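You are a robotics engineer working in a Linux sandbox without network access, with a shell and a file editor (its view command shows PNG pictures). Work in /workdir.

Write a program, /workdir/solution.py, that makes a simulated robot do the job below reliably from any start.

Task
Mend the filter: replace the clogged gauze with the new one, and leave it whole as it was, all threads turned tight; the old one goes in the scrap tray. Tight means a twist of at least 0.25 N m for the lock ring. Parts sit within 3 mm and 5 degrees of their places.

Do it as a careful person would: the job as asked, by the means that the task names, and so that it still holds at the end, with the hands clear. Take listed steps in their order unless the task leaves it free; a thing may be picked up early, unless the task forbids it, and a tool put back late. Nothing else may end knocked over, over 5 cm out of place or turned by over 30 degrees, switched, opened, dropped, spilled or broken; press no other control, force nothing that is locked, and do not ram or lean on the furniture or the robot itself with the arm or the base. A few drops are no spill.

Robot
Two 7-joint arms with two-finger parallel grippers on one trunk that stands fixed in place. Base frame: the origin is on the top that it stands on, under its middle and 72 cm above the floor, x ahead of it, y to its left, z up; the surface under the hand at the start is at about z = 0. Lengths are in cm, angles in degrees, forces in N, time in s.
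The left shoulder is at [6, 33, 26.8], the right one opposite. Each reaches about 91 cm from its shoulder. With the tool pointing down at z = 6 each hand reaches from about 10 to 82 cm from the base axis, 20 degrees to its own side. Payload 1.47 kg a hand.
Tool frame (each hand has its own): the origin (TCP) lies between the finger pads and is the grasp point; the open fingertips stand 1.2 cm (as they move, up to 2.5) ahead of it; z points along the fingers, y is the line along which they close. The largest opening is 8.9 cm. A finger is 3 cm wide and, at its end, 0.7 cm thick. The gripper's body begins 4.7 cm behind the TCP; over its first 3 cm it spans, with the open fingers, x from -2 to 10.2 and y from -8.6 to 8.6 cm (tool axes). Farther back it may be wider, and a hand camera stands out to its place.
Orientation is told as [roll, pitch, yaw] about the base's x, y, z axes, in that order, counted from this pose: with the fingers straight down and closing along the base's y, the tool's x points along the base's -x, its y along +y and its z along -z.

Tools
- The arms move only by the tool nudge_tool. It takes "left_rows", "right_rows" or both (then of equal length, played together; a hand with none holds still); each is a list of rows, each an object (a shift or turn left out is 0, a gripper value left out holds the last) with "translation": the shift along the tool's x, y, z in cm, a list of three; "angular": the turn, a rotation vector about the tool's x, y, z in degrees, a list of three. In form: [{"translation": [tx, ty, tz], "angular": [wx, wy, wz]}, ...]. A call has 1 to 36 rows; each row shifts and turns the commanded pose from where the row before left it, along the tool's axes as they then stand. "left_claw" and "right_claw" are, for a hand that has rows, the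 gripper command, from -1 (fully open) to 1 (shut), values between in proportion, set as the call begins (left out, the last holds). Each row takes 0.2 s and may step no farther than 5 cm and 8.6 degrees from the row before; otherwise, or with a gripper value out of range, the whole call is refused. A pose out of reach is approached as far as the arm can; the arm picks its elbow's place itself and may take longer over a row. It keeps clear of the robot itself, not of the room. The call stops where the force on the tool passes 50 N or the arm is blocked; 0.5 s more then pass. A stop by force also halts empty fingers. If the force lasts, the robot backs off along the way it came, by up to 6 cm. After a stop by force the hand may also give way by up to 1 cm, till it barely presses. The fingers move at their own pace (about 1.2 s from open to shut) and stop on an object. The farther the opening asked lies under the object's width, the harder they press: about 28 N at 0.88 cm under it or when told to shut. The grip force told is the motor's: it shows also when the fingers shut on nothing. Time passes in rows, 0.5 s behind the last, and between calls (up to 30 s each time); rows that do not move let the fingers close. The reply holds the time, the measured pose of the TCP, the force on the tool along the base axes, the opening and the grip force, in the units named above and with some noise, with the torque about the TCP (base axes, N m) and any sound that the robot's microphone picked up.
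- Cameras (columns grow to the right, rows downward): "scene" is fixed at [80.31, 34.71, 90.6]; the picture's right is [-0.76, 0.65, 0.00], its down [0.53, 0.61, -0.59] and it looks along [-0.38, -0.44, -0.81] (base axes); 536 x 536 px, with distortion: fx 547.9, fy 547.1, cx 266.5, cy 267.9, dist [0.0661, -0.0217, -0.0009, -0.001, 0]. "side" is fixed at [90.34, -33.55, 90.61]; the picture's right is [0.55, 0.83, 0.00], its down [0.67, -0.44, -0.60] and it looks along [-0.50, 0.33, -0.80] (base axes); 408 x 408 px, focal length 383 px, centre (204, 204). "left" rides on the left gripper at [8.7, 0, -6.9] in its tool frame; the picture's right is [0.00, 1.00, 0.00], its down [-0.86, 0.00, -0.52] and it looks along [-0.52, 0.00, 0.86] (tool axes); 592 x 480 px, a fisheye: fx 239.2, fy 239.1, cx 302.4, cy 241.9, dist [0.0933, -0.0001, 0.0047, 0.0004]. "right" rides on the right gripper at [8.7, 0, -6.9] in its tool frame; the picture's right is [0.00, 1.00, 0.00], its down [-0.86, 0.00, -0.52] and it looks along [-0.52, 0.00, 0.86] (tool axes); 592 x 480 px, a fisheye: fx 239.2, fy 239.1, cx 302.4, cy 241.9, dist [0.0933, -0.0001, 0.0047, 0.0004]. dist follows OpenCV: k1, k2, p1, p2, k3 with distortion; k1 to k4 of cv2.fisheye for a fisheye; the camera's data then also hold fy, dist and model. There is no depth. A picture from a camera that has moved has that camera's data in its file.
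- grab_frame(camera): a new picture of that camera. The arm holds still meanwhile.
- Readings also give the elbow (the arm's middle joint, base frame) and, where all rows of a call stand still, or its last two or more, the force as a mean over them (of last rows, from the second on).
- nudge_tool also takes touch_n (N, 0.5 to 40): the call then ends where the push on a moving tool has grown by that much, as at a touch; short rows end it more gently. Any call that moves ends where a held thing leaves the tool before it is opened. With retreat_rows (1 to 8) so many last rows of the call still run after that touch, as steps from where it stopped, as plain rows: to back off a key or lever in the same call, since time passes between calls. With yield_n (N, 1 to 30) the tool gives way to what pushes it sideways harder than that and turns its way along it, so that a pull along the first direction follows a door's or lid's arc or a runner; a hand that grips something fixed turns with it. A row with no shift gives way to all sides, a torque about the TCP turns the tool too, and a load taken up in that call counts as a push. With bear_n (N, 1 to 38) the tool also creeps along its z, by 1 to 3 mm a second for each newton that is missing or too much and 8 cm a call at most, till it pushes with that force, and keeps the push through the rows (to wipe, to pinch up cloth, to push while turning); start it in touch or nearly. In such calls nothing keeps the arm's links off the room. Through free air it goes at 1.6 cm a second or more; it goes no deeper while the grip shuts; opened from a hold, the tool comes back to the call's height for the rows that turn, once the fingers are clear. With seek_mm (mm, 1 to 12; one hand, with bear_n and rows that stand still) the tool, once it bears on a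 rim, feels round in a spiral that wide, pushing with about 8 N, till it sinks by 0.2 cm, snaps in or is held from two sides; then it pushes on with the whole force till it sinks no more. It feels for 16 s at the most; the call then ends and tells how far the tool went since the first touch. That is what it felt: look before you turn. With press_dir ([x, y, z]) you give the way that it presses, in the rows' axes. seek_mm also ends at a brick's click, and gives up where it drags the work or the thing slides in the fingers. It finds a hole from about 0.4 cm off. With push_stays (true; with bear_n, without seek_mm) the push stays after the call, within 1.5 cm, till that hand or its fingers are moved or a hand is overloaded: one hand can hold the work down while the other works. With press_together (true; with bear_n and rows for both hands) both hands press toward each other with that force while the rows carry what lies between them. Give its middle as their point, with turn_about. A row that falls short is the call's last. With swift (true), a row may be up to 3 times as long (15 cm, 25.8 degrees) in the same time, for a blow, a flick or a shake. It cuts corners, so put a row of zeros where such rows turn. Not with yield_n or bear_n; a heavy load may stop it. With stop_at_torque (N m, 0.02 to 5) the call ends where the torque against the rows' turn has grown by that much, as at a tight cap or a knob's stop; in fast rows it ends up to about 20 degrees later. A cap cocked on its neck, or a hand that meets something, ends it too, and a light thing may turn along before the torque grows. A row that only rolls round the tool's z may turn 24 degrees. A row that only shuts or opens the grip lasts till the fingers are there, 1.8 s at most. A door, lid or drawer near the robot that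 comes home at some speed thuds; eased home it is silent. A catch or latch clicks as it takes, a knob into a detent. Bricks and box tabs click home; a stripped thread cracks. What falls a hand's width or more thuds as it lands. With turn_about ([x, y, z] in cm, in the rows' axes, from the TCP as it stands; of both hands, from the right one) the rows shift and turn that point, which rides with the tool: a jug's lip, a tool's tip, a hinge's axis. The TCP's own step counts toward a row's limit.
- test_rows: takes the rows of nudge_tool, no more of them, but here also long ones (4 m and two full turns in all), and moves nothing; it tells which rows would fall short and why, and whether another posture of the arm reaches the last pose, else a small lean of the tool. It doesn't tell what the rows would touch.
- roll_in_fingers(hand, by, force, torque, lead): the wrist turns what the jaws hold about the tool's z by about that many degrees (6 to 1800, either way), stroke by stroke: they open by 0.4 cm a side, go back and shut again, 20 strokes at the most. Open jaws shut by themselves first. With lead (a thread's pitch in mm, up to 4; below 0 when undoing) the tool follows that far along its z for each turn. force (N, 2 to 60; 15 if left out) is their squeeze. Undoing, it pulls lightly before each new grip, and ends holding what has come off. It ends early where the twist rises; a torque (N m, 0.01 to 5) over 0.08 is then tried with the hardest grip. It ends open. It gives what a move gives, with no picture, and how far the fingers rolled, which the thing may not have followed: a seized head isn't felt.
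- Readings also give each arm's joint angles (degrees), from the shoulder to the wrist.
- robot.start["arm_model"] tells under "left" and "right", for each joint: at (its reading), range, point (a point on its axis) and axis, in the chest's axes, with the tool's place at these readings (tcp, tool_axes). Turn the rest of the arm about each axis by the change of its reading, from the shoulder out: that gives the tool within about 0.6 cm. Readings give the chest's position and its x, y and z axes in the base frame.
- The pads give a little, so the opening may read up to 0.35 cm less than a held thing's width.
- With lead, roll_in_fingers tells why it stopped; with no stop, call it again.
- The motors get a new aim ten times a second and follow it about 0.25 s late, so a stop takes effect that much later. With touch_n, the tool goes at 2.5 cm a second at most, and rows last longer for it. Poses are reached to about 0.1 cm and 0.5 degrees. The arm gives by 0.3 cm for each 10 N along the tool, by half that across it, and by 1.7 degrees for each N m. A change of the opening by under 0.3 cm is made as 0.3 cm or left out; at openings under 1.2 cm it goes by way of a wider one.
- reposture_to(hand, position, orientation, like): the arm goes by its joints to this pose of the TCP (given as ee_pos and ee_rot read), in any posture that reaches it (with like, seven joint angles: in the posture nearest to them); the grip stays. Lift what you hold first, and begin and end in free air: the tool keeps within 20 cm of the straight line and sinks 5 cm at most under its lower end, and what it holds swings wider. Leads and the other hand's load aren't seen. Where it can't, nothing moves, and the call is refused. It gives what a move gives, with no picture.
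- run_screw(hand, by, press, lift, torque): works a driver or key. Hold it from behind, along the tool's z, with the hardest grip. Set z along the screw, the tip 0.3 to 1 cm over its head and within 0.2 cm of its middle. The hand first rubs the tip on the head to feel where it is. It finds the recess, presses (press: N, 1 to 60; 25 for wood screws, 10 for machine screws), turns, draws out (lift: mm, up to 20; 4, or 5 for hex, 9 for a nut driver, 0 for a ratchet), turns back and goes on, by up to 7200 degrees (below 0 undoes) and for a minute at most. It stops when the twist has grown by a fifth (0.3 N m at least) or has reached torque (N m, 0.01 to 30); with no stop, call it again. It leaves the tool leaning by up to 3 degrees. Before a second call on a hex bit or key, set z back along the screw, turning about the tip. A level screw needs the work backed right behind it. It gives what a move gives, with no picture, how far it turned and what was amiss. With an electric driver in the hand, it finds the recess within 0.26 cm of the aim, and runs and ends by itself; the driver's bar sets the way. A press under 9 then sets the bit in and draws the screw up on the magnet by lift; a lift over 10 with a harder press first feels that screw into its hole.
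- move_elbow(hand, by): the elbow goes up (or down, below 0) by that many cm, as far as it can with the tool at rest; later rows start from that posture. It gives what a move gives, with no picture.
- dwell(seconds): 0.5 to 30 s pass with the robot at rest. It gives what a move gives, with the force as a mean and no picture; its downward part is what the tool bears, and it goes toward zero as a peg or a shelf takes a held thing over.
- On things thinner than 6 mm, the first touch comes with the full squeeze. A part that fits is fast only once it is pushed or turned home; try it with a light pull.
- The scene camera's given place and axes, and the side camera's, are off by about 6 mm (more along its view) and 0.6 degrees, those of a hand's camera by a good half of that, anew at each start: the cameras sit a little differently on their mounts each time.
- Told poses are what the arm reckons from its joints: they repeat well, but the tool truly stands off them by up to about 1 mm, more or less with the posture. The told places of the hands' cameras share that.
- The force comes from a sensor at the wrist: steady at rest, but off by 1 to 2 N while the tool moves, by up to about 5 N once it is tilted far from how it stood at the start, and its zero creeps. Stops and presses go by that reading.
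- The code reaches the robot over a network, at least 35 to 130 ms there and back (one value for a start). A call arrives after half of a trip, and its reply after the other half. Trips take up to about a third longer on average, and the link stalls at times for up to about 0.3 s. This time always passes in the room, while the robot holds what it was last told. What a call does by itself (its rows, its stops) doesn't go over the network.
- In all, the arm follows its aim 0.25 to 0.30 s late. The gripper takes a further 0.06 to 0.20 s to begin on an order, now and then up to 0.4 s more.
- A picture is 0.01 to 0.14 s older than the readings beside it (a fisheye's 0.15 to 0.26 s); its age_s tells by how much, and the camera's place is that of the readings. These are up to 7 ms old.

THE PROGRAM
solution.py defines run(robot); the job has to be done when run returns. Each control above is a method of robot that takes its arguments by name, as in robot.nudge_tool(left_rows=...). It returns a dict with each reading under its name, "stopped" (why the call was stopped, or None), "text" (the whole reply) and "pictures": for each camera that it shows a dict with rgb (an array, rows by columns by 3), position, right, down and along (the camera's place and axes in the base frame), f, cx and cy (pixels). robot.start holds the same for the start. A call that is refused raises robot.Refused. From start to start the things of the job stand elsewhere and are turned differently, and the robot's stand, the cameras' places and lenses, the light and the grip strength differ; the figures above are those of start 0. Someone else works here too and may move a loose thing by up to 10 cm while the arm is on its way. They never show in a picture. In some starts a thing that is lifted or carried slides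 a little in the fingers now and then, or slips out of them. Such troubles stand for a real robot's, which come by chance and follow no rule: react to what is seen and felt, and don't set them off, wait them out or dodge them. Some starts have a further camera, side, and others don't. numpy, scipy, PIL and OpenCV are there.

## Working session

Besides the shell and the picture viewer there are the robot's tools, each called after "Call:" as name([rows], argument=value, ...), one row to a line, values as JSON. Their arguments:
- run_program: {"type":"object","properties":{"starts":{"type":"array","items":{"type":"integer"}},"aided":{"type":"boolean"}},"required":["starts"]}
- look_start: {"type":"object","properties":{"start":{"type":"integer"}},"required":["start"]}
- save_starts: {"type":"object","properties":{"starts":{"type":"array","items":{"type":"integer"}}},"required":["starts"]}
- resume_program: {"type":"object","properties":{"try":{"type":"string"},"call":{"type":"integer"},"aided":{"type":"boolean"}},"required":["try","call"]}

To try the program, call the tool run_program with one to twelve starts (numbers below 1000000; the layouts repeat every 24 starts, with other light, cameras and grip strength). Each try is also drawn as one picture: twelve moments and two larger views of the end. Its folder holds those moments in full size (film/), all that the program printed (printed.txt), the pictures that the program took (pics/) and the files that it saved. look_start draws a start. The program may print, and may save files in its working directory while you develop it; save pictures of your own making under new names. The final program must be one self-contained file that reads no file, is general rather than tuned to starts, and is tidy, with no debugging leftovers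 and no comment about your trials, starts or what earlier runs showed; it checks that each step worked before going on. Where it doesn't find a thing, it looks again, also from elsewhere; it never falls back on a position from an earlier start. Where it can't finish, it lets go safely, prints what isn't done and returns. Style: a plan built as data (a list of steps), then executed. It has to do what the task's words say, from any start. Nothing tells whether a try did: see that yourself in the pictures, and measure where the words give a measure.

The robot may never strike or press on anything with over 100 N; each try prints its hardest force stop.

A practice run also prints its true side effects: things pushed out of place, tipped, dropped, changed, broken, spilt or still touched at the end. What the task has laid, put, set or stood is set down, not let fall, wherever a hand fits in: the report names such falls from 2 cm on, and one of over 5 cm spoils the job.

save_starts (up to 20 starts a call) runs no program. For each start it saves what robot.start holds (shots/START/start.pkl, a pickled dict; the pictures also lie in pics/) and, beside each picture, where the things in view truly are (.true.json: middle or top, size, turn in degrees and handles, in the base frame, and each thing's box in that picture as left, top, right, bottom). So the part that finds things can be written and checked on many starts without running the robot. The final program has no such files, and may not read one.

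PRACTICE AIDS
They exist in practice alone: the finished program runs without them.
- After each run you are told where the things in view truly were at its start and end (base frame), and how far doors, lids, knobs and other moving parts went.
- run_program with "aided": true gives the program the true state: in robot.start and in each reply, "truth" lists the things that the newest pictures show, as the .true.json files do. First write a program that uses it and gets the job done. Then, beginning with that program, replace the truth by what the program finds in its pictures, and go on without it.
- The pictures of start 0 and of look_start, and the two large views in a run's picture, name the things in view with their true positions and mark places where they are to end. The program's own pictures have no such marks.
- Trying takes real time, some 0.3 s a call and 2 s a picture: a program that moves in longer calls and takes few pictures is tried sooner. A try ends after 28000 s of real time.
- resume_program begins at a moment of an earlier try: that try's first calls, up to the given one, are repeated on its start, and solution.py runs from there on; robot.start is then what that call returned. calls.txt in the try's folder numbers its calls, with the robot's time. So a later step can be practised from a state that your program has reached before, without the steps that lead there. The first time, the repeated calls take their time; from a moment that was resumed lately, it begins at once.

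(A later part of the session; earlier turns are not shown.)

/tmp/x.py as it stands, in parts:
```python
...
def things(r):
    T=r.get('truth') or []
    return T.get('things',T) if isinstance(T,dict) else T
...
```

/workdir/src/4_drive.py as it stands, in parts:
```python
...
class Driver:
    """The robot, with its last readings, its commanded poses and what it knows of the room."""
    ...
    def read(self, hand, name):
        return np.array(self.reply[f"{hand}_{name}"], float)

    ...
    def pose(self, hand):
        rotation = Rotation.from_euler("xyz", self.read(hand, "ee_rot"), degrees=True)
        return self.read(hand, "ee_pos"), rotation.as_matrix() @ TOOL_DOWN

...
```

```bash
cd /workdir && sed -n 1150,1590p solution.py
```

```text
                self.doubt(place)
            else:
                if place != "filter":
                    self.set_place(place, found)
                if np.linalg.norm(found - expected) < 1.5:
                    return option, found
            self.drv.troubles += 1
        raise Trouble(f"the {place} is not seen as it should be")

    def doubt(self, place):
        """Take it that a loose thing is not at its place, or that a spot of the table will not do for one."""
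        if place != "filter":
            self.doubted[place].append(self.places[place][:2])
            if place in FIXTURES:
                return self.find_again(place)
            for part in [part for part, at in self.where.items() if at == place]:
                self.set_part(part, None)
            raise Trouble(f"the spot for the {place} is not as it was thought to be")

    def find_lost(self, part, goal):
        """Find a part that has left the fingers or its spot: where it came from, at its goal, or on the table."""
        drv, hand = self.drv, self.hold.hand
        place, axes = drv.pose(hand)
        xy = np.clip(self.places.setdefault(part.name, place * (1, 1, 0))[:2], *self.room.table)
        drv.move(hand, place + np.clip(26 - place[2], 0, 9) * UP, axes, step=1.0)
        drv.grip(hand, opening(self.hold))
        for name in [name for name in FIXTURES if name in (self.origin, goal)]:
            self.set_part(part, name)
            work = self.part_work(self.choose_hold(part, [name])[0], name, self.places[name][:2])
            if drv.take(work) is not None and self.measure(work.hand, drv.look(work.hand), name) is not None:
                return
            self.set_part(part, None)
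        views = [drv.look(camera) for camera in self.cameras]
        for hand, reach in zip(cycle(HANDS), (10, 20, 20, 30, 150, 150)):
            self.look_around(hand, views, xy - reach, xy + reach)
            spot = find_thing(views, self.room, part.name, xy - reach, xy + reach, self.doubted[part.name], lost=True)
            rest = None if spot is None else self.examine(part, spot, views)
            self.set_place(part.name, rest.middle if rest else xy)
            if rest:
                self.set_part(part, part.name)
                return self.stand_up(part, rest) if rest.tilt else None
        raise Trouble(f"the {part.name} is not found")

    def examine(self, part, spot, views):
        """How close views show a part to rest near a spot of the table, or None; one of them is added to views."""
        self.set_place(part.name, spot)
        close = list(islice(chain(*(self.circle(hand, part.name, 7.0) for hand in self.drv.mounts)), 3))
        views += close[:1]
        near = find_thing(close, self.room, part.name, spot[:2] - 8, spot[:2] + 8, lost=True) if close else None
        rests = [] if near is None else [fit_rest(close, part.shape, near[:2], tilt) for tilt in RESTS[part.shape]]
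        rests = [rest for rest in rests if rest.fit > 0.2 and self.room.things_distance(rest.middle * (1, 1, 0)) > 0.5]
        if not rests:
            self.doubted[part.name].append(spot[:2])
        return max(rests, key=lambda rest: rest.fit, default=None)

    def stand_up(self, part, rest):
        """Set a part that has fallen over on a bare spot: tipped back if there is room for that, else as it lies."""
        drv, choices = self.drv, []
        for hold, tilt in chain(*(fallen_holds(hand, part, rest.tilt) for hand in drv.mounts)):
            there = self.free_spot(hold._replace(tilt=tilt)).slack
            for azimuth in rest.azimuth + np.array([0, 180] if part.shape == "gauze" else [0]):
                top = rest.middle + RESTS[part.shape][0][0] * tipped(azimuth, rest.tilt)[:, 2]
                yaws = YAWS if rest.tilt == 180 else np.array([azimuth + 180 * (hold.tilt > 0)])
                work = self.part_work(hold, part.name, top[:2], yaws)
                work = work._replace(shape=hand_shape(opening(hold)), needed=-1.7)
                slack = min(drv.stance(work).slack, there)
                choices.append(((slack > -0.5 and tilt == 0, slack), hold, tilt, top, work))
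        _, hold, tilt, top, work = max(choices, key=lambda choice: choice[0])
        self.hold, self.origin, self.last_hand = hold, part.name, hold.hand
        drv.grip(hold.hand, opening(hold))
        yaw = drv.take(work)
        self.set_part(part, None)
        if yaw is None:
            raise Trouble(f"no arm has room at the fallen {part.name}")
        self.grasp(None, part_poses(hold, top[:2], top[2], yaw))
        self.hold = hold._replace(tilt=tilt)
        self.put(part.name)

    # ------------------------------------------------------------ moving parts

    def part_work(self, hold, place, xy, options=YAWS, liking=0.0):
        """The work of taking or leaving a part at a place; options are yaws, or spots with yaws."""
        part, top = hold.part, top_at(hold.part, place, hold.tilt)

        def script(o):
            spot, yaw = (xy, o) if o.ndim == 1 else (o[:, :2], o[:, 2])
            return ([held_pose(hold, spot, top + share * rise(part), yaw) for share in (0, 0.5, 1)]
                    + [glance_pose(hold, spot, top, yaw)])

        return Work(hold.hand, script, options, hand_shape(opening(hold)) + load_of(hold), (place,), liking)

    def choose_hold(self, part, places):
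        """The hold that has most room at some places, and that room."""
        choices = []
        for lean in LEANS:
            for hand in self.drv.mounts:
                hold = hold_on(hand, part, lean)
                stances = [self.drv.stance(self.part_work(hold, p, self.places[p][:2])) for p in places]
                worth = min(s.score for s in stances) + 0.4 * (hand == self.last_hand) - abs(lean) / 70
                choices.append((worth, min(s.slack for s in stances), hold))
            _, slack, hold = max(choices, key=lambda choice: choice[0])
            if slack > 1.0:
                break
        return hold, slack

    def free_spot(self, hold):
        """The stance for leaving a part on a bare spot: near the filter, but away from other things and the edge."""
        room, drv = self.room, self.drv
        points = grid(room.table[0] + 7, room.table[1] - 6, 3.0)
        bare = np.max([v.shows("table", points) * v.sees(points) for v in self.views], axis=0) > 0.5
        apart = np.min([room.things_distance(points), room.walls_distance(points), room.feet_distance(points),
                        *(np.linalg.norm(points[..., :2] - xy, axis=2) for xy in self.doubted[hold.part.name])], axis=0)
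        spots, apart = points[bare & (apart > 6)][:, :2], apart[bare & (apart > 6)]
        if not len(spots):
            raise Trouble("the table has no bare spot")
        inside = np.minimum(spots - room.table[0], room.table[1] - spots).min(1)
        away = np.linalg.norm(spots - self.places["filter"][:2], axis=1)
        liking = (np.minimum(apart, 10) + 0.5 * np.minimum(inside, 16) - 0.4 * away) / 5
        best = np.argsort(-liking)[:24]
        options = np.array([(*spots[i], yaw) for i in best for yaw in YAWS[::4]])
        work = self.part_work(hold, hold.part.name, None, options, np.repeat(liking[best], len(YAWS[::4])))
        return drv.stance(work)

    def holding(self):
        return any(self.drv.load.values())

    def carry(self, part, goal):
        """Take a part from where it is to the filter, the stand, the tray or the table."""
        goal, ends = (part.name, []) if goal == "table" else (goal, [goal])
        if not self.holding():
            if self.where[part] is None:
                self.find_lost(part, goal)
            if self.where[part] == goal != "filter":
                return
            hold, slack = self.choose_hold(part, [self.where[part]] + ends)
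            if slack < 0 and ends:  # no one hold does for both places
                self.pick(self.choose_hold(part, [self.where[part]])[0])
                self.put(part.name)
                hold, _ = self.choose_hold(part, [part.name, goal])
            self.pick(hold)
        try:
            self.put(goal)
        except Trouble:
            self.put_back()
            raise

    def stow_rod(self):
        """Put the rod in its stand or, where that is hard to reach, on the table."""
        cramped = self.drv.troubles > 1 or self.choose_hold(ROD, ["filter", "stand"])[1] < 1.2
        self.carry(ROD, "table" if cramped else "stand")

    def put_back(self):
        """Set a part down that is still held, so that it can be taken anew."""
        if self.holding():
            self.put(self.hold.part.name)

    def pick(self, hold):
        """Take a part, and see that the one under it has stayed."""
        drv, hand, part, place = self.drv, hold.hand, hold.part, self.where[hold.part]
        self.hold, self.origin, self.last_hand = hold, place, hand
        drv.grip(hand, opening(hold))
        yaw, xy = self.visit(place, lambda xy: self.part_work(hold, place, xy))
        pose = part_poses(hold, xy, top_at(part, place), yaw)
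        self.grasp(place, pose)
        if place == "filter" and part in (CANISTER, BAFFLE):
            drv.move(hand, *glance_pose(hold, xy, part.seat, yaw))
            if self.measure(hand, drv.look(hand), place) is None:
                self.set_down(place, pose)
                raise Trouble(f"what is under the {part.name} does not stay when it is lifted")

    def grasp(self, place, pose):
        """Go down on a part with open fingers, grip it and lift it."""
        drv, hand, part = self.drv, self.hold.hand, self.hold.part
        drv.move(hand, *pose(rise(part)))
        try:
            drv.settle(hand, *pose(part.bite + 0.8), within=0.15)
            if drv.move(hand, *pose(0), step=0.5, touch_n=3):
                raise Trouble(f"the fingers meet something at the {part.name}")
            drv.settle(hand, *pose(0))
            if abs(drv.grip(hand, part.width - SQUEEZE) - part.width) > 0.2:
                raise Trouble(f"the {part.name} is not in the fingers")
            drv.load[hand] = load_of(self.hold)
            if part == BAFFLE and place == "filter":
                self.wiggle(pose)
            if (drv.move(hand, *pose(1.3), step=0.1, touch_n=part.pull)
                    or drv.move(hand, *pose(rise(part)), step=0.5, touch_n=5)):
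                drv.move(hand, *pose(0), step=0.15, touch_n=3)
                raise Trouble(f"the {part.name} does not come free")
        except Trouble as trouble:
            self.set_part(part, None if isinstance(trouble, Slip) else place)
            drv.release(hand, opening(self.hold))
            drv.move(hand, *pose(rise(part)), step=0.6)
            raise
        self.places.pop(part.name, None)
        self.set_part(part, None)

    def wiggle(self, pose):
        """Ease the baffle off the gauze, which may cling to it, in small circles with a twist."""
        drv, hand, shares = self.drv, self.hold.hand, np.linspace(0, 1, 25)[1:]
        for lift, radius, twists in ((0.25, 0.3, (0, 14)), (0.95, 0.4, (14, 0))):
            drv.move(hand, *pose(lift, 0.0, twists[0]), step=0.1, touch_n=5)
            offsets = [radius * min(8 * s, 1, 8 - 8 * s) * heading(720 * s) for s in shares]
            drv.glide(hand, [pose(lift, *aside) for aside in zip(offsets, np.interp(shares, (0, 1), twists))])

    def put(self, place):
        """Leave the held part at a place, and see that it stands there."""
        drv, hold = self.drv, self.hold
        hand, part, top = hold.hand, hold.part, top_at(hold.part, place, hold.tilt)
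        if place == part.name:
            self.set_place(place, self.free_spot(hold).option, 0.0)
        yaw, xy = self.visit(place, lambda xy: self.part_work(hold, place, xy))
        self.set_down(place, part_poses(hold, xy, top, yaw))
        drv.move(hand, *glance_pose(hold, xy, top, yaw))
        if hold.tilt or self.measure(hand, drv.look(hand), place) is None:
            self.set_part(part, None)
            raise Trouble(f"the {part.name} is not seen upright where it was put")

    def set_down(self, place, pose):
        """Lower the held part to its seat, let go of it and lift the hand."""
        drv, hand, part = self.drv, self.hold.hand, self.hold.part
        drv.move(hand, *pose(rise(part)))
        drv.rest()
        idle = drv.read(hand, "contact_force")
        drv.move(hand, *pose(self.stack(place)[0][0] + part.length - top_at(part, place) + 0.9), step=0.5, touch_n=3)
        play = part.play if place in ("filter", "stand") else 1.9
        aside = self.feel_in(pose, play, self.lift_from(pose) + 0.35 * bool(drv.reply["stopped"]), idle)
        if aside is None:
            drv.move(hand, *pose(rise(part)), step=0.3)
            raise Trouble(f"the {part.name} does not go in")
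        drv.release(hand, opening(self.hold))
        self.set_part(part, place)
        drv.move(hand, *pose(max(self.lift_from(pose), 0) + part.bite + 0.8, *aside), step=0.6)
        if place == "filter" and part in (BAFFLE, ROD):
            high = self.press_home(pose)
            if high > 0.3:
                self.grasp(place, lambda lift, *aside: pose(lift + high, *aside))
                raise Trouble(f"the {part.name} does not sit on its seat")
        drv.move(hand, *pose(rise(part)))

    def lift_from(self, pose):
        return self.drv.pose(self.hold.hand)[0][2] - pose(0)[0][2]

    def feel_in(self, pose, play, lift, idle, centre=0.0, size=1.0):
        """Lower the held part from a lift till it bears within its play; returns the offset and twist, or None.

        Where it bears higher, it is tried the way that a rim pushes it (idle is the force in free air),
        or else a little aside; once it is partly in, by less."""
        drv, hand = self.drv, self.hold.hand
        for offset, twist in spiral():
            offset, twist = centre + size * offset, twist * (self.hold.lean == 0)
            for _ in range(3):
                drv.settle(hand, *pose(lift, offset, twist), within=0.05 if size == 1 else 0.3)
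                if not any(drv.move(hand, *pose(low, offset, twist), step=step, touch_n=2)
                           for low, step in ((max(lift - 1.3, -0.7), 0.08), (-1.5, 0.15))):
                    return None
                short, push = self.lift_from(pose), (drv.read(hand, "contact_force") - idle)[:2]
                if short < play:
                    return offset, twist
                guided = np.linalg.norm(push) > 0.4
                if guided:
                    offset = (drv.pose(hand)[0] - pose(0)[0])[:2] + 0.06 * push / np.linalg.norm(push)
                drv.move(hand, *pose(short + 0.35, offset, twist), step=0.1)
                if short < lift - 1.3:
                    return self.feel_in(pose, play, short + 0.35, idle, offset, 0.7 * size)
                lift = short + 0.35
                if not guided:
                    break
        return None

    def press_home(self, pose):
        """Press lightly on the top of a part with the fingertips; returns how far it stands over its seat."""
        drv, hand, part = self.drv, self.hold.hand, self.hold.part
        drv.grip(hand, part.width - 1.6)
        drv.move(hand, *pose(part.bite - 0.6), step=0.1, touch_n=3)
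        high = self.lift_from(pose) - part.bite
        drv.move(hand, *pose(part.bite + high + 1.0), step=0.5)
        drv.grip(hand, opening(self.hold))
        return high

    # ------------------------------------------------------------ the lock ring

    def side_work(self, hand, xy, sense):
        """The work of turning the ring a little with a grip from the side; options are the wrist's azimuths."""
        way_out = ((0, 0), (3, 0), (3, 6), (3, 12))
        steps = [(sense * RING_SWING, *step) for step in way_out[::-1]] + [(0, *step) for step in way_out]
        return Work(hand, lambda o: [ring_pose(xy, o + swing, back, lift) for swing, back, lift in steps],
                    YAWS, hand_shape(7.5), ("filter",))

    def spin_work(self, hand, xy, stroke):
        """The work of spinning the ring from above; options are the yaws in the middle of a stroke."""
        return Work(hand, lambda o: (sweep(xy, o, (stroke / 2, -stroke / 2, 0))
                                     + [look_pose(xy, CANISTER.seat + height, o) for height in (2, 9)]),
                    YAWS[::2], hand_shape(5.3), ("filter",))

    def best_stance(self, work_of):
        """The best stance of either hand for a work at the filter, and that hand."""
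        stances = {hand: self.drv.stance(work_of(hand, self.places["filter"][:2])) for hand in self.drv.mounts}
        hand = max(stances, key=lambda hand: stances[hand].score + 0.3 * (hand == self.last_hand))
        return stances[hand], hand

    def twists(self, hand):
        """Some readings of the torque on a tool at rest about the filter's axis."""
        drv, readings = self.drv, []
        for _ in range(3):
            drv.rest()
            lever, force = (drv.pose(hand)[0][:2] - self.places["filter"][:2]) / 100, drv.read(hand, "contact_force")
            readings.append(drv.read(hand, "torque")[2] + lever[0] * force[1] - lever[1] * force[0])
        return np.array(readings)

    def wrench_ring(self, sense):
        """Grip the ring from the side and break it loose or turn it tight."""
        drv = self.drv
        self.last_hand = hand = self.best_stance(lambda hand, xy: self.side_work(hand, xy, sense))[1]
        drv.grip(hand, 7.5)
        azimuth, xy = self.visit("filter", lambda xy: self.side_work(hand, xy, sense))
        drv.settle(hand, *ring_pose(xy, azimuth, 3, 9), within=0.2)
        try:
            if any(drv.move(hand, *ring_pose(xy, azimuth, back), step=0.5, touch_n=4) for back in (3, 0)):
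                raise Trouble("the fingers meet something at the lock ring")
            drv.settle(hand, *ring_pose(xy, azimuth))
            zero, firm = self.twists(hand).mean(), 0
            if abs(drv.grip(hand, RING_WIDTH - 1.0) - RING_WIDTH) > 0.25:
                raise Trouble("the lock ring is not in the fingers")
            if sense == LOOSEN:
                azimuth += RING_SWING
                if (drv.move(hand, *ring_pose(xy, azimuth), turn_step=1.0)
                        or np.abs(self.twists(hand) - zero).max() > RING_FREE):
                    raise Trouble("the lock ring does not come loose")
                return
            for azimuth in azimuth - np.arange(1, RING_SWING + 1):
                drv.move(hand, *ring_pose(xy, azimuth))
                firm += np.sum(self.twists(hand) - zero > RING_TIGHT)
                if firm >= 3:
                    return
            raise Trouble("the lock ring does not get tight")
        finally:
            drv.grip(hand, 7.5)
            lift = max(drv.pose(hand)[0][2] - ring_pose(xy, azimuth)[0][2], 0)
            drv.move(hand, *ring_pose(xy, azimuth, 3, lift), step=1.0)
            drv.move(hand, *ring_pose(xy, azimuth, 3, 12))

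    def spin_ring(self, sense):
        """Run the loose ring off, or down to its seat, with the fingertips on its top."""
        if self.where[CANISTER] != "filter":
            return
        for stroke in (300, 240, 180, 120, 60):
            stance, hand = self.best_stance(lambda hand, xy: self.spin_work(hand, xy, stroke))
            if stance.slack > 1.0:
                break
        self.last_hand, turned = hand, 0
        while turned < (RING_RUN if sense == LOOSEN else 1.5 * RING_RUN):
            strokes, seated = self.stroke_ring(hand, sense, stroke, -(-RING_RUN // stroke) - turned // stroke)
            turned += strokes * stroke
            if seated:
                return
        if sense == TIGHTEN:
            raise Trouble("the lock ring does not come to its seat")

    def stroke_ring(self, hand, sense, stroke, count):
        """Spin the ring while the arm has room, by up to count strokes; returns how many, and if it is seated."""
        drv = self.drv
        drv.grip(hand, 5.3)
        yaw, xy = self.visit("filter", lambda xy: self.spin_work(hand, xy, stroke))
        space, half, at = drv.space(self.spin_work(hand, xy, stroke)), sense * stroke / 2, 0.0
        drv.settle(hand, *look_pose(xy, 18.5, yaw), within=0.1)
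        try:
            if drv.move(hand, *look_pose(xy, 12.2, yaw), step=0.5, touch_n=3):
                raise Trouble("the fingers meet the canister")
            drv.grip(hand, 4.95)
            for done in range(1, max(count, 1) + 1):
                drv.roll(hand, -half - at)
                at = -half
                drv.settle(hand, *look_pose(xy, 12.0, yaw + at), within=0.08)
                drv.move(hand, *look_pose(xy, 10.2, yaw + at), step=0.2, touch_n=3)
                stopped = drv.roll(hand, 2 * half, bear_n=6, **({"stop_at_torque": 0.12} if sense == TIGHTEN else {}))
                place, axes = drv.pose(hand)
                at = wrapped(np.degrees(np.arctan2(-axes[0, 1], axes[1, 1])) - yaw)
                drv.move(hand, *look_pose(xy, 12.2, yaw + at), step=0.4)
                if sense == TIGHTEN and stopped and place[2] < 10.95:
                    return done, True
                if space.follow(drv.posture(hand), sweep(xy, yaw, (at, -half, half)))[0] < 0:
                    break
            return done, False
        finally:
            drv.grip(hand, 5.6)
            drv.move(hand, *look_pose(xy, CANISTER.seat + 9, yaw + at), step=1.5)

    def stand_clear(self):
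        for hand in (self.last_hand, other_hand(self.last_hand)) if self.last_hand else ():
            self.drv.park(hand)

    def give_up(self):
        """Set down what is held, and take the hands away."""
        for action in (self.put_back, self.put_back, self.stand_clear):
            with suppress(Trouble, self.drv.robot.Refused):
                action()


# After a trouble a step is tried again, beginning so many steps back.
Step = namedtuple("Step", "title action arguments back", defaults=((), 0))
PLAN = [
    Step("look over the table", Job.survey),
    Step("learn how the hand cameras sit", Job.calibrate),
    Step("draw the magnet rod and stow it", Job.stow_rod),
    Step("break the lock ring loose", Job.wrench_ring, (LOOSEN,)),
    Step("run the lock ring off", Job.spin_ring, (LOOSEN,)),
    Step("set the canister and ring aside", Job.carry, (CANISTER, "table"), back=1),
    Step("set the flow baffle aside", Job.carry, (BAFFLE, "table")),
    Step("put the clogged gauze in the scrap tray", Job.carry, (OLD_GAUZE, "tray")),
    Step("fit the new gauze", Job.carry, (NEW_GAUZE, "filter")),
    Step("fit the flow baffle", Job.carry, (BAFFLE, "filter")),
    Step("fit the canister and ring", Job.carry, (CANISTER, "filter")),
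    Step("run the lock ring on", Job.spin_ring, (TIGHTEN,)),
    Step("tighten the lock ring", Job.wrench_ring, (TIGHTEN,), back=1),
    Step("fit the magnet rod", Job.carry, (ROD, "filter")),
    Step("take the hands away", Job.stand_clear),
]


def run(robot):
    job, troubles, number = Job(robot), [0] * len(PLAN), 0
    while number < len(PLAN):
        step = PLAN[number]
        try:
            job.drv.troubles = troubles[number]
            step.action(job, *step.arguments)
            number += 1
        except (Trouble, robot.Refused) as trouble:
            troubles[number] += 1
            print(f"Trouble with the step '{step.title}': {trouble}.")
            if troubles[number] > 6:
                job.give_up()
                print("Not done: " + "; ".join(step.title for step in PLAN[number:]) + ".")
                return
            number -= step.back
    print("The filter is mended.")
```

```bash
cd /workdir && cat dev/sheet.py dev/build.sh dev/x0.py dev/x_state.py; ls runs/075_start167 runs/075_start167/film; ls runs/075_start167/pics | grep png | tr '\n' ' '
```

```text
import sys,cv2,numpy as np
out=sys.argv[1]; tiles=[]
for a in sys.argv[2:]:
    run,name=a.split(':'); im=cv2.imread(f'/workdir/runs/{run}/pics/{name}.png')
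    h,w=im.shape[:2]
    if name.endswith(('left','right')): im=im[110:430,140:460]
    im=cv2.resize(im,(400,400),interpolation=cv2.INTER_CUBIC)
    cv2.putText(im,run[-3:]+' '+name,(4,18),0,0.6,(0,0,255),2); tiles.append(im)
while len(tiles)%4: tiles.append(np.zeros_like(tiles[0]))
cv2.imwrite(out,np.vstack([np.hstack(tiles[i:i+4]) for i in range(0,len(tiles),4)]))
cd /workdir; cat src/[1-9]*.py $1 > solution.py; python3 -m pyflakes solution.py 2>/dev/null; python3 -c "import ast;ast.parse(open('solution.py').read())"

np.set_printoptions(precision=2, suppress=True, linewidth=220)
def things(r):
    T=r.get('truth') or []
    return T.get('things',T) if isinstance(T,dict) else T
def true(robot,cam,name):
    for t in things(robot.grab_frame(camera=cam)):
        if t['name']==name: return t
def tz(d,h,xy):
    lever,force=(d.pose(h)[0][:2]-xy)/100,d.read(h,'contact_force')
    return d.read(h,'torque')[2]+lever[0]*force[1]-lever[1]*force[0]
def az(d,h):
    a=d.pose(h)[1]; return np.degrees(np.arctan2(-a[0,1],a[1,1]))
def run(robot):
    d=Driver(robot)
    for h in HANDS: print(h,d.pose(h)[0],d.read(h,'ee_rot'),d.read(h,'contact_force'),d.read(h,'width'),d.read(h,'finger_force'))
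    seen={}
    for cam in ('right','left','scene'):
        for t in things(robot.grab_frame(camera=cam)): seen[t['name']]=t
    t=seen['lock ring']; print(t)
runs/075_start167:
calls.txt
film
film.png
pics
printed.txt
solution.py

runs/075_start167/film:
00_0s.png
01_47s.png
02_86s.png
03_144s.png
04_226s.png
05_315s.png
06_484s.png
07_627s.png
08_719s.png
09_888s.png
10_1041s.png
11_1248s.png
000_left.png 000_right.png 000_scene.png 000_side.png 006_left.png 011_right.png 018_left.png 021_right.png 033_left.png 037_left.png 040_left.png 044_left.png 047_left.png 062_right.png 067_right.png 072_right.png 077_right.png 081_right.png 086_right.png 101_right.png 117_right.png 125_right.png 157_right.png 221_right.png 235_right.png 240_right.png 256_right.png 260_right.png 278_right.png 284_right.png 299_right.png 311_left.png 327_left.png 339_left.png 349_right.png 374_right.png 376_scene.png 378_right.png 380_left.png 382_side.png 384_left.png 395_left.png 399_left.png 402_left.png 428_right.png 430_scene.png 432_right.png 434_left.png 436_side.png 438_left.png 449_left.png 452_left.png 456_left.png 481_right.png 483_scene.png 485_right.png 487_left.png 489_side.png 491_left.png 494_right.png 506_left.png 510_left.png 513_left.png 545_right.png 560_right.png 565_right.png 585_right.png 607_right.png 613_right.png 627_right.png 648_right.png 652_right.png 668_right.png 682_right.png 687_right.png 744_right.png 780_right.png 797_right.png 815_right.png 
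```

```bash
cd /workdir && python3 dev/sheet.py view/s1.png 075_start167:327_left 075_start167:339_left 075_start167:483_scene 075_start167:585_right 075_start167:607_right 075_start167:668_right 075_start167:797_right 075_start167:815_right 075_start156:393_right 075_start156:406_right 075_start158:440_right 075_start158:456_right; sed -n 340,365p runs/075_start156/calls.txt | cut -c1-220
```

```text
340 533.2 s nudge_tool
341 534.0 s nudge_tool
342 535.0 s dwell
343 535.1 s grab_frame
344 536.7 s nudge_tool
345 538.3 s reposture_to
346 539.3 s dwell
347 539.4 s grab_frame
348 540.4 s nudge_tool
349 541.4 s nudge_tool
350 542.4 s dwell
351 544.0 s nudge_tool
352 544.8 s nudge_tool
353 545.9 s dwell
354 547.4 s nudge_tool
355 548.8 s nudge_tool
356 552.2 s nudge_tool
357 553.7 s nudge_tool
358 560.5 s reposture_to
359 561.6 s dwell
360 561.6 s grab_frame
361 564.4 s nudge_tool
362 565.4 s nudge_tool
363 570.4 s reposture_to
364 571.5 s dwell
365 571.5 s grab_frame
```

View /workdir/view/s1.png

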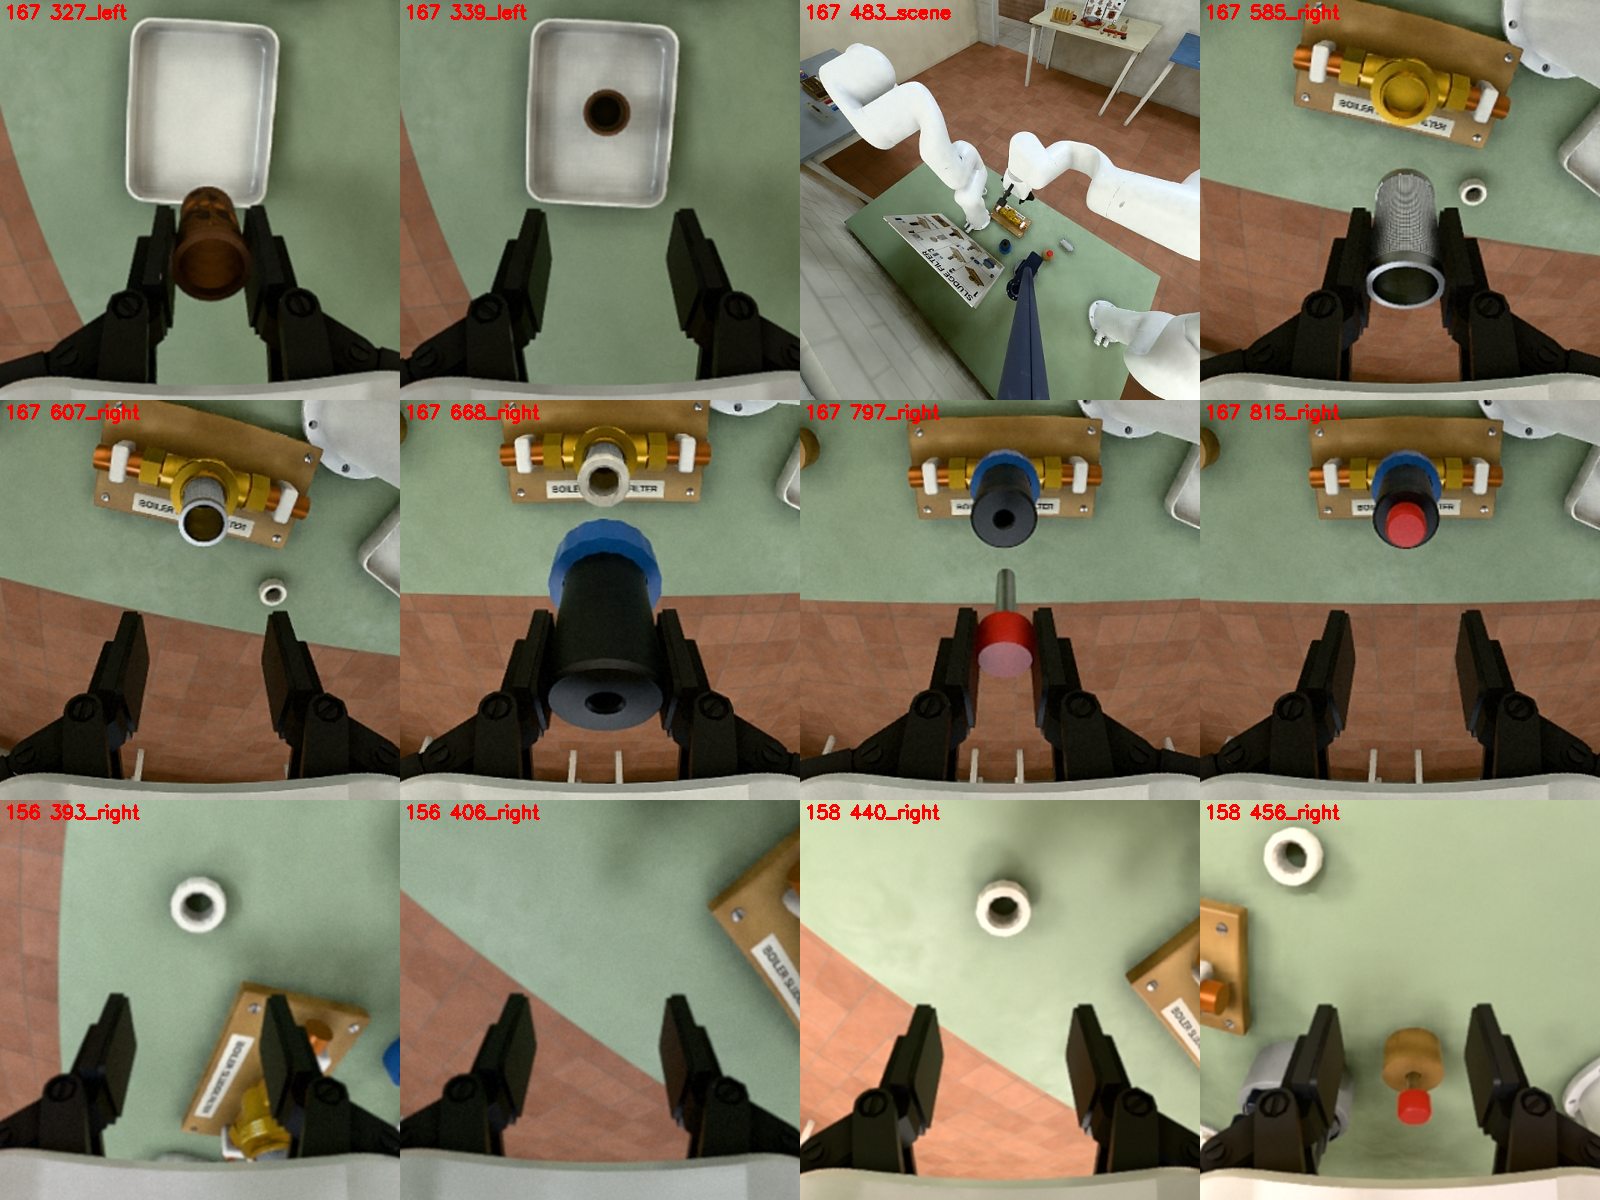

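```bash
cd /workdir && cat > dev/x_baffle.py <<'EOF'
def run(robot):
    d=Driver(robot)
    h='right'
    print(h,d.pose(h)[0],d.read(h,'ee_rot'),d.read(h,'contact_force'),d.read(h,'width'),d.read(h,'finger_force'))
    for cam in ('right','scene','left'):
        for t in things(robot.grab_frame(camera=cam)):
            if 'baffle' in t['name']: print(cam,t)
EOF
cat dev/x0.py dev/x_baffle.py > /tmp/x.py; sh dev/build.sh /tmp/x.py
```

```text
(no output)
```

Call:
resume_program(try="075_start156", call=350, aided=true)

```text
start 156: the program ran to its end; ended at 543 s after 3 calls; force stops 0; side effects: none; picture: runs/076_start156/film.png
truly, at the start (base frame, cm): gauze middle [21.0, -4.9, 2.9], turned -67.0 degrees; filter canister middle [16.0, 20.0, 11.3], turned 90.0 degrees; magnet rod middle [16.0, 20.0, 13.9], turned 90.0 degrees; lock ring middle [16.0, 20.0, 7.3], turned 90.0 degrees; scrap top [18.4, 45.7, 0.4], turned 72.0 degrees
truly, at the end (base frame, cm): gauze middle [16.0, 19.9, 9.9], turned -143.0 degrees; flow baffle middle [17.8, 1.8, 0.9], turned 75.0 degrees; filter canister middle [2.1, 13.8, 3.9], turned 163.0 degrees; magnet rod middle [12.0, -4.0, 3.6], turned -14.0 degrees; lock ring middle [2.0, 13.8, 1.2], turned -72.0 degrees; clogged gauze middle [18.0, 44.8, 3.3], turned 174.0 degrees; scrap top [18.4, 45.7, 0.4], turned 72.0 degrees; magnet stand middle [12.0, -4.0, 1.5], turned 90.0 degrees; scrap tray middle [18.4, 45.7, 1.3], turned 72.0 degrees
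right [26.08  5.07  5.01] [  0.3   0.  105.4] [ 0.4 -1.3  1.3] 5.36 0.0
right {'name': 'flow baffle', 'centre': [17.8, 1.8, 0.9], 'size': [3.2, 3.2, 1.8], 'yaw': 75.0, 'tilt': 0, 'foot_top_z': [0.0, 1.8]}
scene {'name': 'flow baffle', 'centre': [17.8, 1.8, 0.9], 'size': [3.2, 3.2, 1.8], 'yaw': 75.0, 'tilt': 0, 'foot_top_z': [0.0, 1.8]}
left {'name': 'flow baffle', 'centre': [17.8, 1.8, 0.9], 'size': [3.2, 3.2, 1.8], 'yaw': 75.0, 'tilt': 0, 'foot_top_z': [0.0, 1.8]}
```

```bash
cd /workdir && sh dev/build.sh && cmp solution.py dev/good_075.py && echo same && ls runs | tail -3
```

```text
same
075_start166
075_start167
076_start156
```

Call:
run_program(starts=[144,145,146,147,148,149,150,151,152,153,154,155])

```text
start 144: the program ran to its end; ended at 911 s after 549 calls; force stops 0; side effects: none; picture: runs/077_start144/film.png
truly, at the start (base frame, cm): gauze middle [50.5, -20.4, 2.9], turned -143.0 degrees; filter canister middle [41.0, -15.0, 11.3], turned 90.0 degrees; magnet rod middle [41.0, -15.0, 13.9], turned 90.0 degrees; lock ring middle [41.0, -15.0, 7.3], turned 90.0 degrees; scrap top [45.6, 16.0, 0.4], turned 111.0 degrees; leaflet middle [20.0, 4.4, 13.3], turned 100.0 degrees; scrap tray middle [45.6, 16.0, 1.3], turned 111.0 degrees; magnet stand middle [37.0, -39.0, 1.5], turned 90.0 degrees
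truly, at the end (base frame, cm): gauze middle [41.0, -15.1, 9.9], turned 127.0 degrees; flow baffle middle [41.0, -15.0, 13.0], turned -15.0 degrees; filter canister middle [41.0, -15.0, 11.3], turned 30.0 degrees; magnet rod middle [41.1, -15.0, 13.9], turned -61.0 degrees; lock ring middle [41.0, -15.0, 7.3], turned 67.0 degrees; clogged gauze middle [46.0, 16.1, 3.3], turned 93.0 degrees; scrap top [45.6, 16.0, 0.4], turned 111.0 degrees
Trouble with the step 'fit the new gauze': the spot for the new gauze is not as it was thought to be.
The filter is mended.

start 145: the program ran to its end; ended at 967 s after 613 calls; force stops 0; side effects: none; picture: runs/077_start145/film.png
truly, at the start (base frame, cm): gauze middle [1.8, 22.9, 2.9], turned 109.0 degrees; filter canister middle [9.0, -15.0, 11.3], turned -90.0 degrees; magnet rod middle [9.0, -15.0, 13.9], turned -90.0 degrees; lock ring middle [9.0, -15.0, 7.3], turned -90.0 degrees; scrap top [15.5, -47.1, 0.4], turned -90.0 degrees; leaflet middle [35.1, -24.2, 13.3], turned -83.0 degrees
truly, at the end (base frame, cm): gauze middle [9.1, -15.1, 9.9], turned -157.0 degrees; filter canister middle [9.0, -15.1, 11.3], turned -101.0 degrees; magnet rod middle [9.1, -15.1, 13.9], turned -45.0 degrees; lock ring middle [9.0, -15.0, 7.3], turned 79.0 degrees; clogged gauze middle [16.0, -46.9, 3.3], turned 150.0 degrees; scrap top [15.5, -47.1, 0.4], turned -90.0 degrees; scrap tray middle [15.5, -47.1, 1.3], turned -90.0 degrees
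The filter is mended.

start 146: the program ran to its end; ended at 926 s after 568 calls; force stops 0; side effects: none; picture: runs/077_start146/film.png
truly, at the start (base frame, cm): gauze middle [39.7, -47.0, 2.9], turned -76.0 degrees; filter canister middle [41.0, -15.0, 11.3], turned 90.0 degrees; magnet rod middle [41.0, -15.0, 13.9], turned 90.0 degrees; lock ring middle [41.0, -15.0, 7.3], turned 90.0 degrees; scrap top [42.7, 12.5, 0.4], turned 117.0 degrees; leaflet middle [20.9, 0.8, 13.3], turned 95.0 degrees; scrap tray middle [42.7, 12.5, 1.3], turned 117.0 degrees; magnet stand middle [37.0, -39.0, 1.5], turned 90.0 degrees
truly, at the end (base frame, cm): gauze middle [41.0, -15.0, 9.9], turned 36.0 degrees; filter canister middle [41.1, -15.0, 11.3], turned 61.0 degrees; magnet rod middle [41.0, -15.0, 13.9], turned -171.0 degrees; lock ring middle [41.0, -15.0, 7.3], turned 55.0 degrees; clogged gauze middle [42.0, 13.0, 3.3], turned 93.0 degrees; scrap top [42.7, 12.5, 0.4], turned 117.0 degrees
The filter is mended.

start 147: the program ran to its end; ended at 1245 s after 769 calls; force stops 0; side effects: sf baffle on the floor; picture: runs/077_start147/film.png
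truly, at the start (base frame, cm): gauze middle [30.5, -31.3, 2.9], turned 86.0 degrees; filter canister middle [21.0, -15.0, 11.3], turned 90.0 degrees; magnet rod middle [21.0, -15.0, 13.9], turned 90.0 degrees; lock ring middle [21.0, -15.0, 7.3], turned 90.0 degrees; scrap top [16.9, 11.7, 0.4], turned 94.0 degrees; magnet stand middle [17.0, -39.0, 1.5], turned 90.0 degrees
truly, at the end (base frame, cm): gauze middle [21.0, -15.0, 9.9], turned 41.0 degrees; filter canister middle [4.9, -14.1, 3.9], turned -35.0 degrees; magnet rod middle [16.8, -38.9, 3.6], turned 30.0 degrees; lock ring middle [4.9, -14.1, 1.2], turned -54.0 degrees; clogged gauze middle [17.0, 12.0, 3.3], turned 30.0 degrees; scrap top [16.9, 11.7, 0.4], turned 94.0 degrees
Trouble with the step 'fit the flow baffle': the part has slipped from the left hand.
Trouble with the step 'fit the flow baffle': the flow baffle is not found.
Trouble with the step 'fit the flow baffle': the flow baffle is not found.
Trouble with the step 'fit the flow baffle': the flow baffle is not found.
Trouble with the step 'fit the flow baffle': no arm has room at the fallen flow baffle.
Trouble with the step 'fit the flow baffle': the flow baffle is not found.
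Trouble with the step 'fit the flow baffle': the flow baffle is not found.
Not done: fit the flow baffle; fit the canister and ring; run the lock ring on; tighten the lock ring; fit the magnet rod; take the hands away.

start 148: the program ran to its end; ended at 968 s after 573 calls; force stops 0; side effects: none; picture: runs/077_start148/film.png
truly, at the start (base frame, cm): gauze middle [34.2, 9.5, 2.9], turned -62.0 degrees; filter canister middle [21.0, 25.0, 11.3], turned 90.0 degrees; magnet rod middle [21.0, 25.0, 13.9], turned 90.0 degrees; lock ring middle [21.0, 25.0, 7.3], turned 90.0 degrees; scrap top [21.6, 52.0, 0.4], turned 83.0 degrees; magnet stand middle [17.0, 1.0, 1.5], turned 90.0 degrees; scrap tray middle [21.6, 52.0, 1.3], turned 83.0 degrees
truly, at the end (base frame, cm): gauze middle [21.1, 25.0, 9.9], turned -108.0 degrees; flow baffle middle [21.0, 25.0, 13.0], turned 90.0 degrees; filter canister middle [21.0, 25.1, 11.3], turned -91.0 degrees; magnet rod middle [21.0, 25.1, 13.9], turned 89.0 degrees; lock ring middle [21.0, 25.0, 7.3], turned 55.0 degrees; clogged gauze middle [21.0, 52.1, 3.3], turned -119.0 degrees; scrap top [21.6, 52.0, 0.4], turned 83.0 degrees
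The filter is mended.

start 149: the program ran to its end; ended at 1041 s after 645 calls; force stops 0; side effects: none; picture: runs/077_start149/film.png
truly, at the start (base frame, cm): gauze middle [16.5, -10.2, 2.9], turned 75.0 degrees; filter canister middle [9.0, -15.0, 11.3], turned -90.0 degrees; magnet rod middle [9.0, -15.0, 13.9], turned -90.0 degrees; lock ring middle [9.0, -15.0, 7.3], turned -90.0 degrees; scrap top [5.8, -49.8, 0.4], turned -96.0 degrees; leaflet middle [35.7, -26.4, 13.3], turned -101.0 degrees; magnet stand middle [13.0, 9.0, 1.5], turned -90.0 degrees
truly, at the end (base frame, cm): gauze middle [9.0, -15.1, 9.9], turned 30.0 degrees; filter canister middle [9.1, -15.0, 11.3], turned -90.0 degrees; magnet rod middle [9.1, -15.1, 13.9], turned -104.0 degrees; lock ring middle [9.0, -15.0, 7.3], turned 104.0 degrees; clogged gauze middle [6.0, -49.0, 3.3], turned 134.0 degrees; scrap top [5.8, -49.8, 0.4], turned -96.0 degrees; scrap tray middle [5.8, -49.8, 1.3], turned -96.0 degrees
Trouble with the step 'fit the new gauze': the spot for the new gauze is not as it was thought to be.
The filter is mended.

start 150: the program ran to its end; ended at 879 s after 519 calls; force stops 0; side effects: none; picture: runs/077_start150/film.png
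truly, at the start (base frame, cm): gauze middle [33.1, -25.9, 2.9], turned -55.0 degrees; filter canister middle [41.0, -15.0, 11.3], turned 90.0 degrees; magnet rod middle [41.0, -15.0, 13.9], turned 90.0 degrees; lock ring middle [41.0, -15.0, 7.3], turned 90.0 degrees; scrap top [38.6, 12.6, 0.4], turned 112.0 degrees; leaflet middle [18.6, 4.2, 13.3], turned 92.0 degrees; magnet stand middle [37.0, -39.0, 1.5], turned 90.0 degrees; scrap tray middle [38.6, 12.6, 1.3], turned 112.0 degrees
truly, at the end (base frame, cm): gauze middle [40.9, -15.0, 9.9], turned -40.0 degrees; filter canister middle [41.1, -15.0, 11.3], turned 52.0 degrees; magnet rod middle [41.0, -15.1, 13.9], turned -53.0 degrees; lock ring middle [41.0, -15.0, 7.3], turned 32.0 degrees; clogged gauze middle [38.9, 12.1, 3.3], turned 90.0 degrees; scrap top [38.6, 12.6, 0.4], turned 112.0 degrees
The filter is mended.

start 151: the program ran to its end; ended at 885 s after 509 calls; force stops 0; side effects: none; picture: runs/077_start151/film.png
truly, at the start (base frame, cm): gauze middle [13.3, -3.6, 2.9], turned -60.0 degrees; filter canister middle [16.0, 10.0, 11.3], turned 90.0 degrees; magnet rod middle [16.0, 10.0, 13.9], turned 90.0 degrees; lock ring middle [16.0, 10.0, 7.3], turned 90.0 degrees; scrap top [21.5, 33.7, 0.4], turned 104.0 degrees; scrap tray middle [21.5, 33.7, 1.3], turned 104.0 degrees
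truly, at the end (base frame, cm): gauze middle [16.0, 10.0, 9.9], turned 59.0 degrees; filter canister middle [16.0, 9.9, 11.3], turned -73.0 degrees; magnet rod middle [16.0, 10.0, 13.9], turned -160.0 degrees; lock ring middle [16.0, 10.0, 7.3], turned -84.0 degrees; clogged gauze middle [20.9, 33.9, 3.3], turned -117.0 degrees; scrap top [21.5, 33.7, 0.4], turned 104.0 degrees
The filter is mended.

start 152: the program ran to its end; ended at 1034 s after 656 calls; force stops 0; side effects: none; picture: runs/077_start152/film.png
truly, at the start (base frame, cm): gauze middle [9.0, 19.6, 2.9], turned -135.0 degrees; filter canister middle [9.0, -15.0, 11.3], turned -90.0 degrees; magnet rod middle [9.0, -15.0, 13.9], turned -90.0 degrees; lock ring middle [9.0, -15.0, 7.3], turned -90.0 degrees; scrap top [5.8, -52.8, 0.4], turned -73.0 degrees; leaflet middle [32.6, -29.2, 13.3], turned -82.0 degrees
truly, at the end (base frame, cm): gauze middle [9.0, -15.0, 9.9], turned -52.0 degrees; filter canister middle [9.0, -14.9, 11.3], turned -92.0 degrees; magnet rod middle [9.0, -15.0, 13.9], turned -60.0 degrees; lock ring middle [9.0, -15.0, 7.3], turned 106.0 degrees; clogged gauze middle [5.8, -53.1, 3.3], turned 101.0 degrees; scrap top [5.8, -52.8, 0.4], turned -73.0 degrees; scrap tray middle [5.8, -52.8, 1.3], turned -73.0 degrees
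The filter is mended.

start 153: the program ran to its end; ended at 849 s after 496 calls; force stops 0; side effects: none; picture: runs/077_start153/film.png
truly, at the start (base frame, cm): gauze middle [42.5, -46.1, 2.9], turned 109.0 degrees; filter canister middle [41.0, -15.0, 11.3], turned 90.0 degrees; magnet rod middle [41.0, -15.0, 13.9], turned 90.0 degrees; lock ring middle [41.0, -15.0, 7.3], turned 90.0 degrees; scrap top [45.8, 9.1, 0.4], turned 100.0 degrees; scrap tray middle [45.8, 9.1, 1.3], turned 100.0 degrees; leaflet middle [20.1, -1.5, 13.3], turned 85.0 degrees; magnet stand middle [37.0, -39.0, 1.5], turned 90.0 degrees
truly, at the end (base frame, cm): gauze middle [41.1, -15.0, 9.9], turned -146.0 degrees; flow baffle middle [41.1, -15.0, 13.0], turned -166.0 degrees; filter canister middle [41.0, -15.0, 11.3], turned 27.0 degrees; magnet rod middle [41.1, -15.0, 13.9], turned -53.0 degrees; lock ring middle [41.0, -15.0, 7.3], turned -25.0 degrees; clogged gauze middle [45.1, 8.9, 3.3], turned -119.0 degrees; scrap top [45.8, 9.1, 0.4], turned 100.0 degrees
The filter is mended.

start 154: the program ran to its end; ended at 823 s after 492 calls; force stops 0; side effects: none; picture: runs/077_start154/film.png
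truly, at the start (base frame, cm): gauze middle [39.0, -29.1, 2.9], turned 138.0 degrees; filter canister middle [41.0, -15.0, 11.3], turned 90.0 degrees; magnet rod middle [41.0, -15.0, 13.9], turned 90.0 degrees; lock ring middle [41.0, -15.0, 7.3], turned 90.0 degrees; scrap top [43.2, 11.5, 0.4], turned 62.0 degrees; leaflet middle [23.0, 7.6, 13.3], turned 90.0 degrees; scrap tray middle [43.2, 11.5, 1.3], turned 62.0 degrees; magnet stand middle [37.0, -39.0, 1.5], turned 90.0 degrees
truly, at the end (base frame, cm): gauze middle [41.0, -15.1, 9.9], turned 138.0 degrees; filter canister middle [41.0, -15.0, 11.3], turned 31.0 degrees; magnet rod middle [41.1, -15.0, 13.9], turned -61.0 degrees; lock ring middle [41.0, -15.0, 7.3], turned 52.0 degrees; clogged gauze middle [42.9, 10.8, 3.3], turned 91.0 degrees; scrap top [43.2, 11.5, 0.4], turned 62.0 degrees
The filter is mended.

start 155: the program ran to its end; ended at 844 s after 501 calls; force stops 0; side effects: none; picture: runs/077_start155/film.png
truly, at the start (base frame, cm): gauze middle [37.0, -37.7, 2.9], turned 18.0 degrees; filter canister middle [41.0, -5.0, 11.3], turned 90.0 degrees; magnet rod middle [41.0, -5.0, 13.9], turned 90.0 degrees; lock ring middle [41.0, -5.0, 7.3], turned 90.0 degrees; scrap top [47.5, 28.9, 0.4], turned 92.0 degrees; magnet stand middle [37.0, -29.0, 1.5], turned 90.0 degrees; leaflet middle [23.8, 26.8, 13.3], turned 94.0 degrees; scrap tray middle [47.5, 28.9, 1.3], turned 92.0 degrees
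truly, at the end (base frame, cm): gauze middle [41.1, -5.0, 9.9], turned 175.0 degrees; filter canister middle [41.0, -5.0, 11.3], turned -165.0 degrees; magnet rod middle [41.0, -5.0, 13.9], turned 149.0 degrees; lock ring middle [41.0, -5.0, 7.3], turned -144.0 degrees; clogged gauze middle [47.9, 29.1, 3.3], turned 179.0 degrees; scrap top [47.5, 28.9, 0.4], turned 92.0 degrees
The filter is mended.
```

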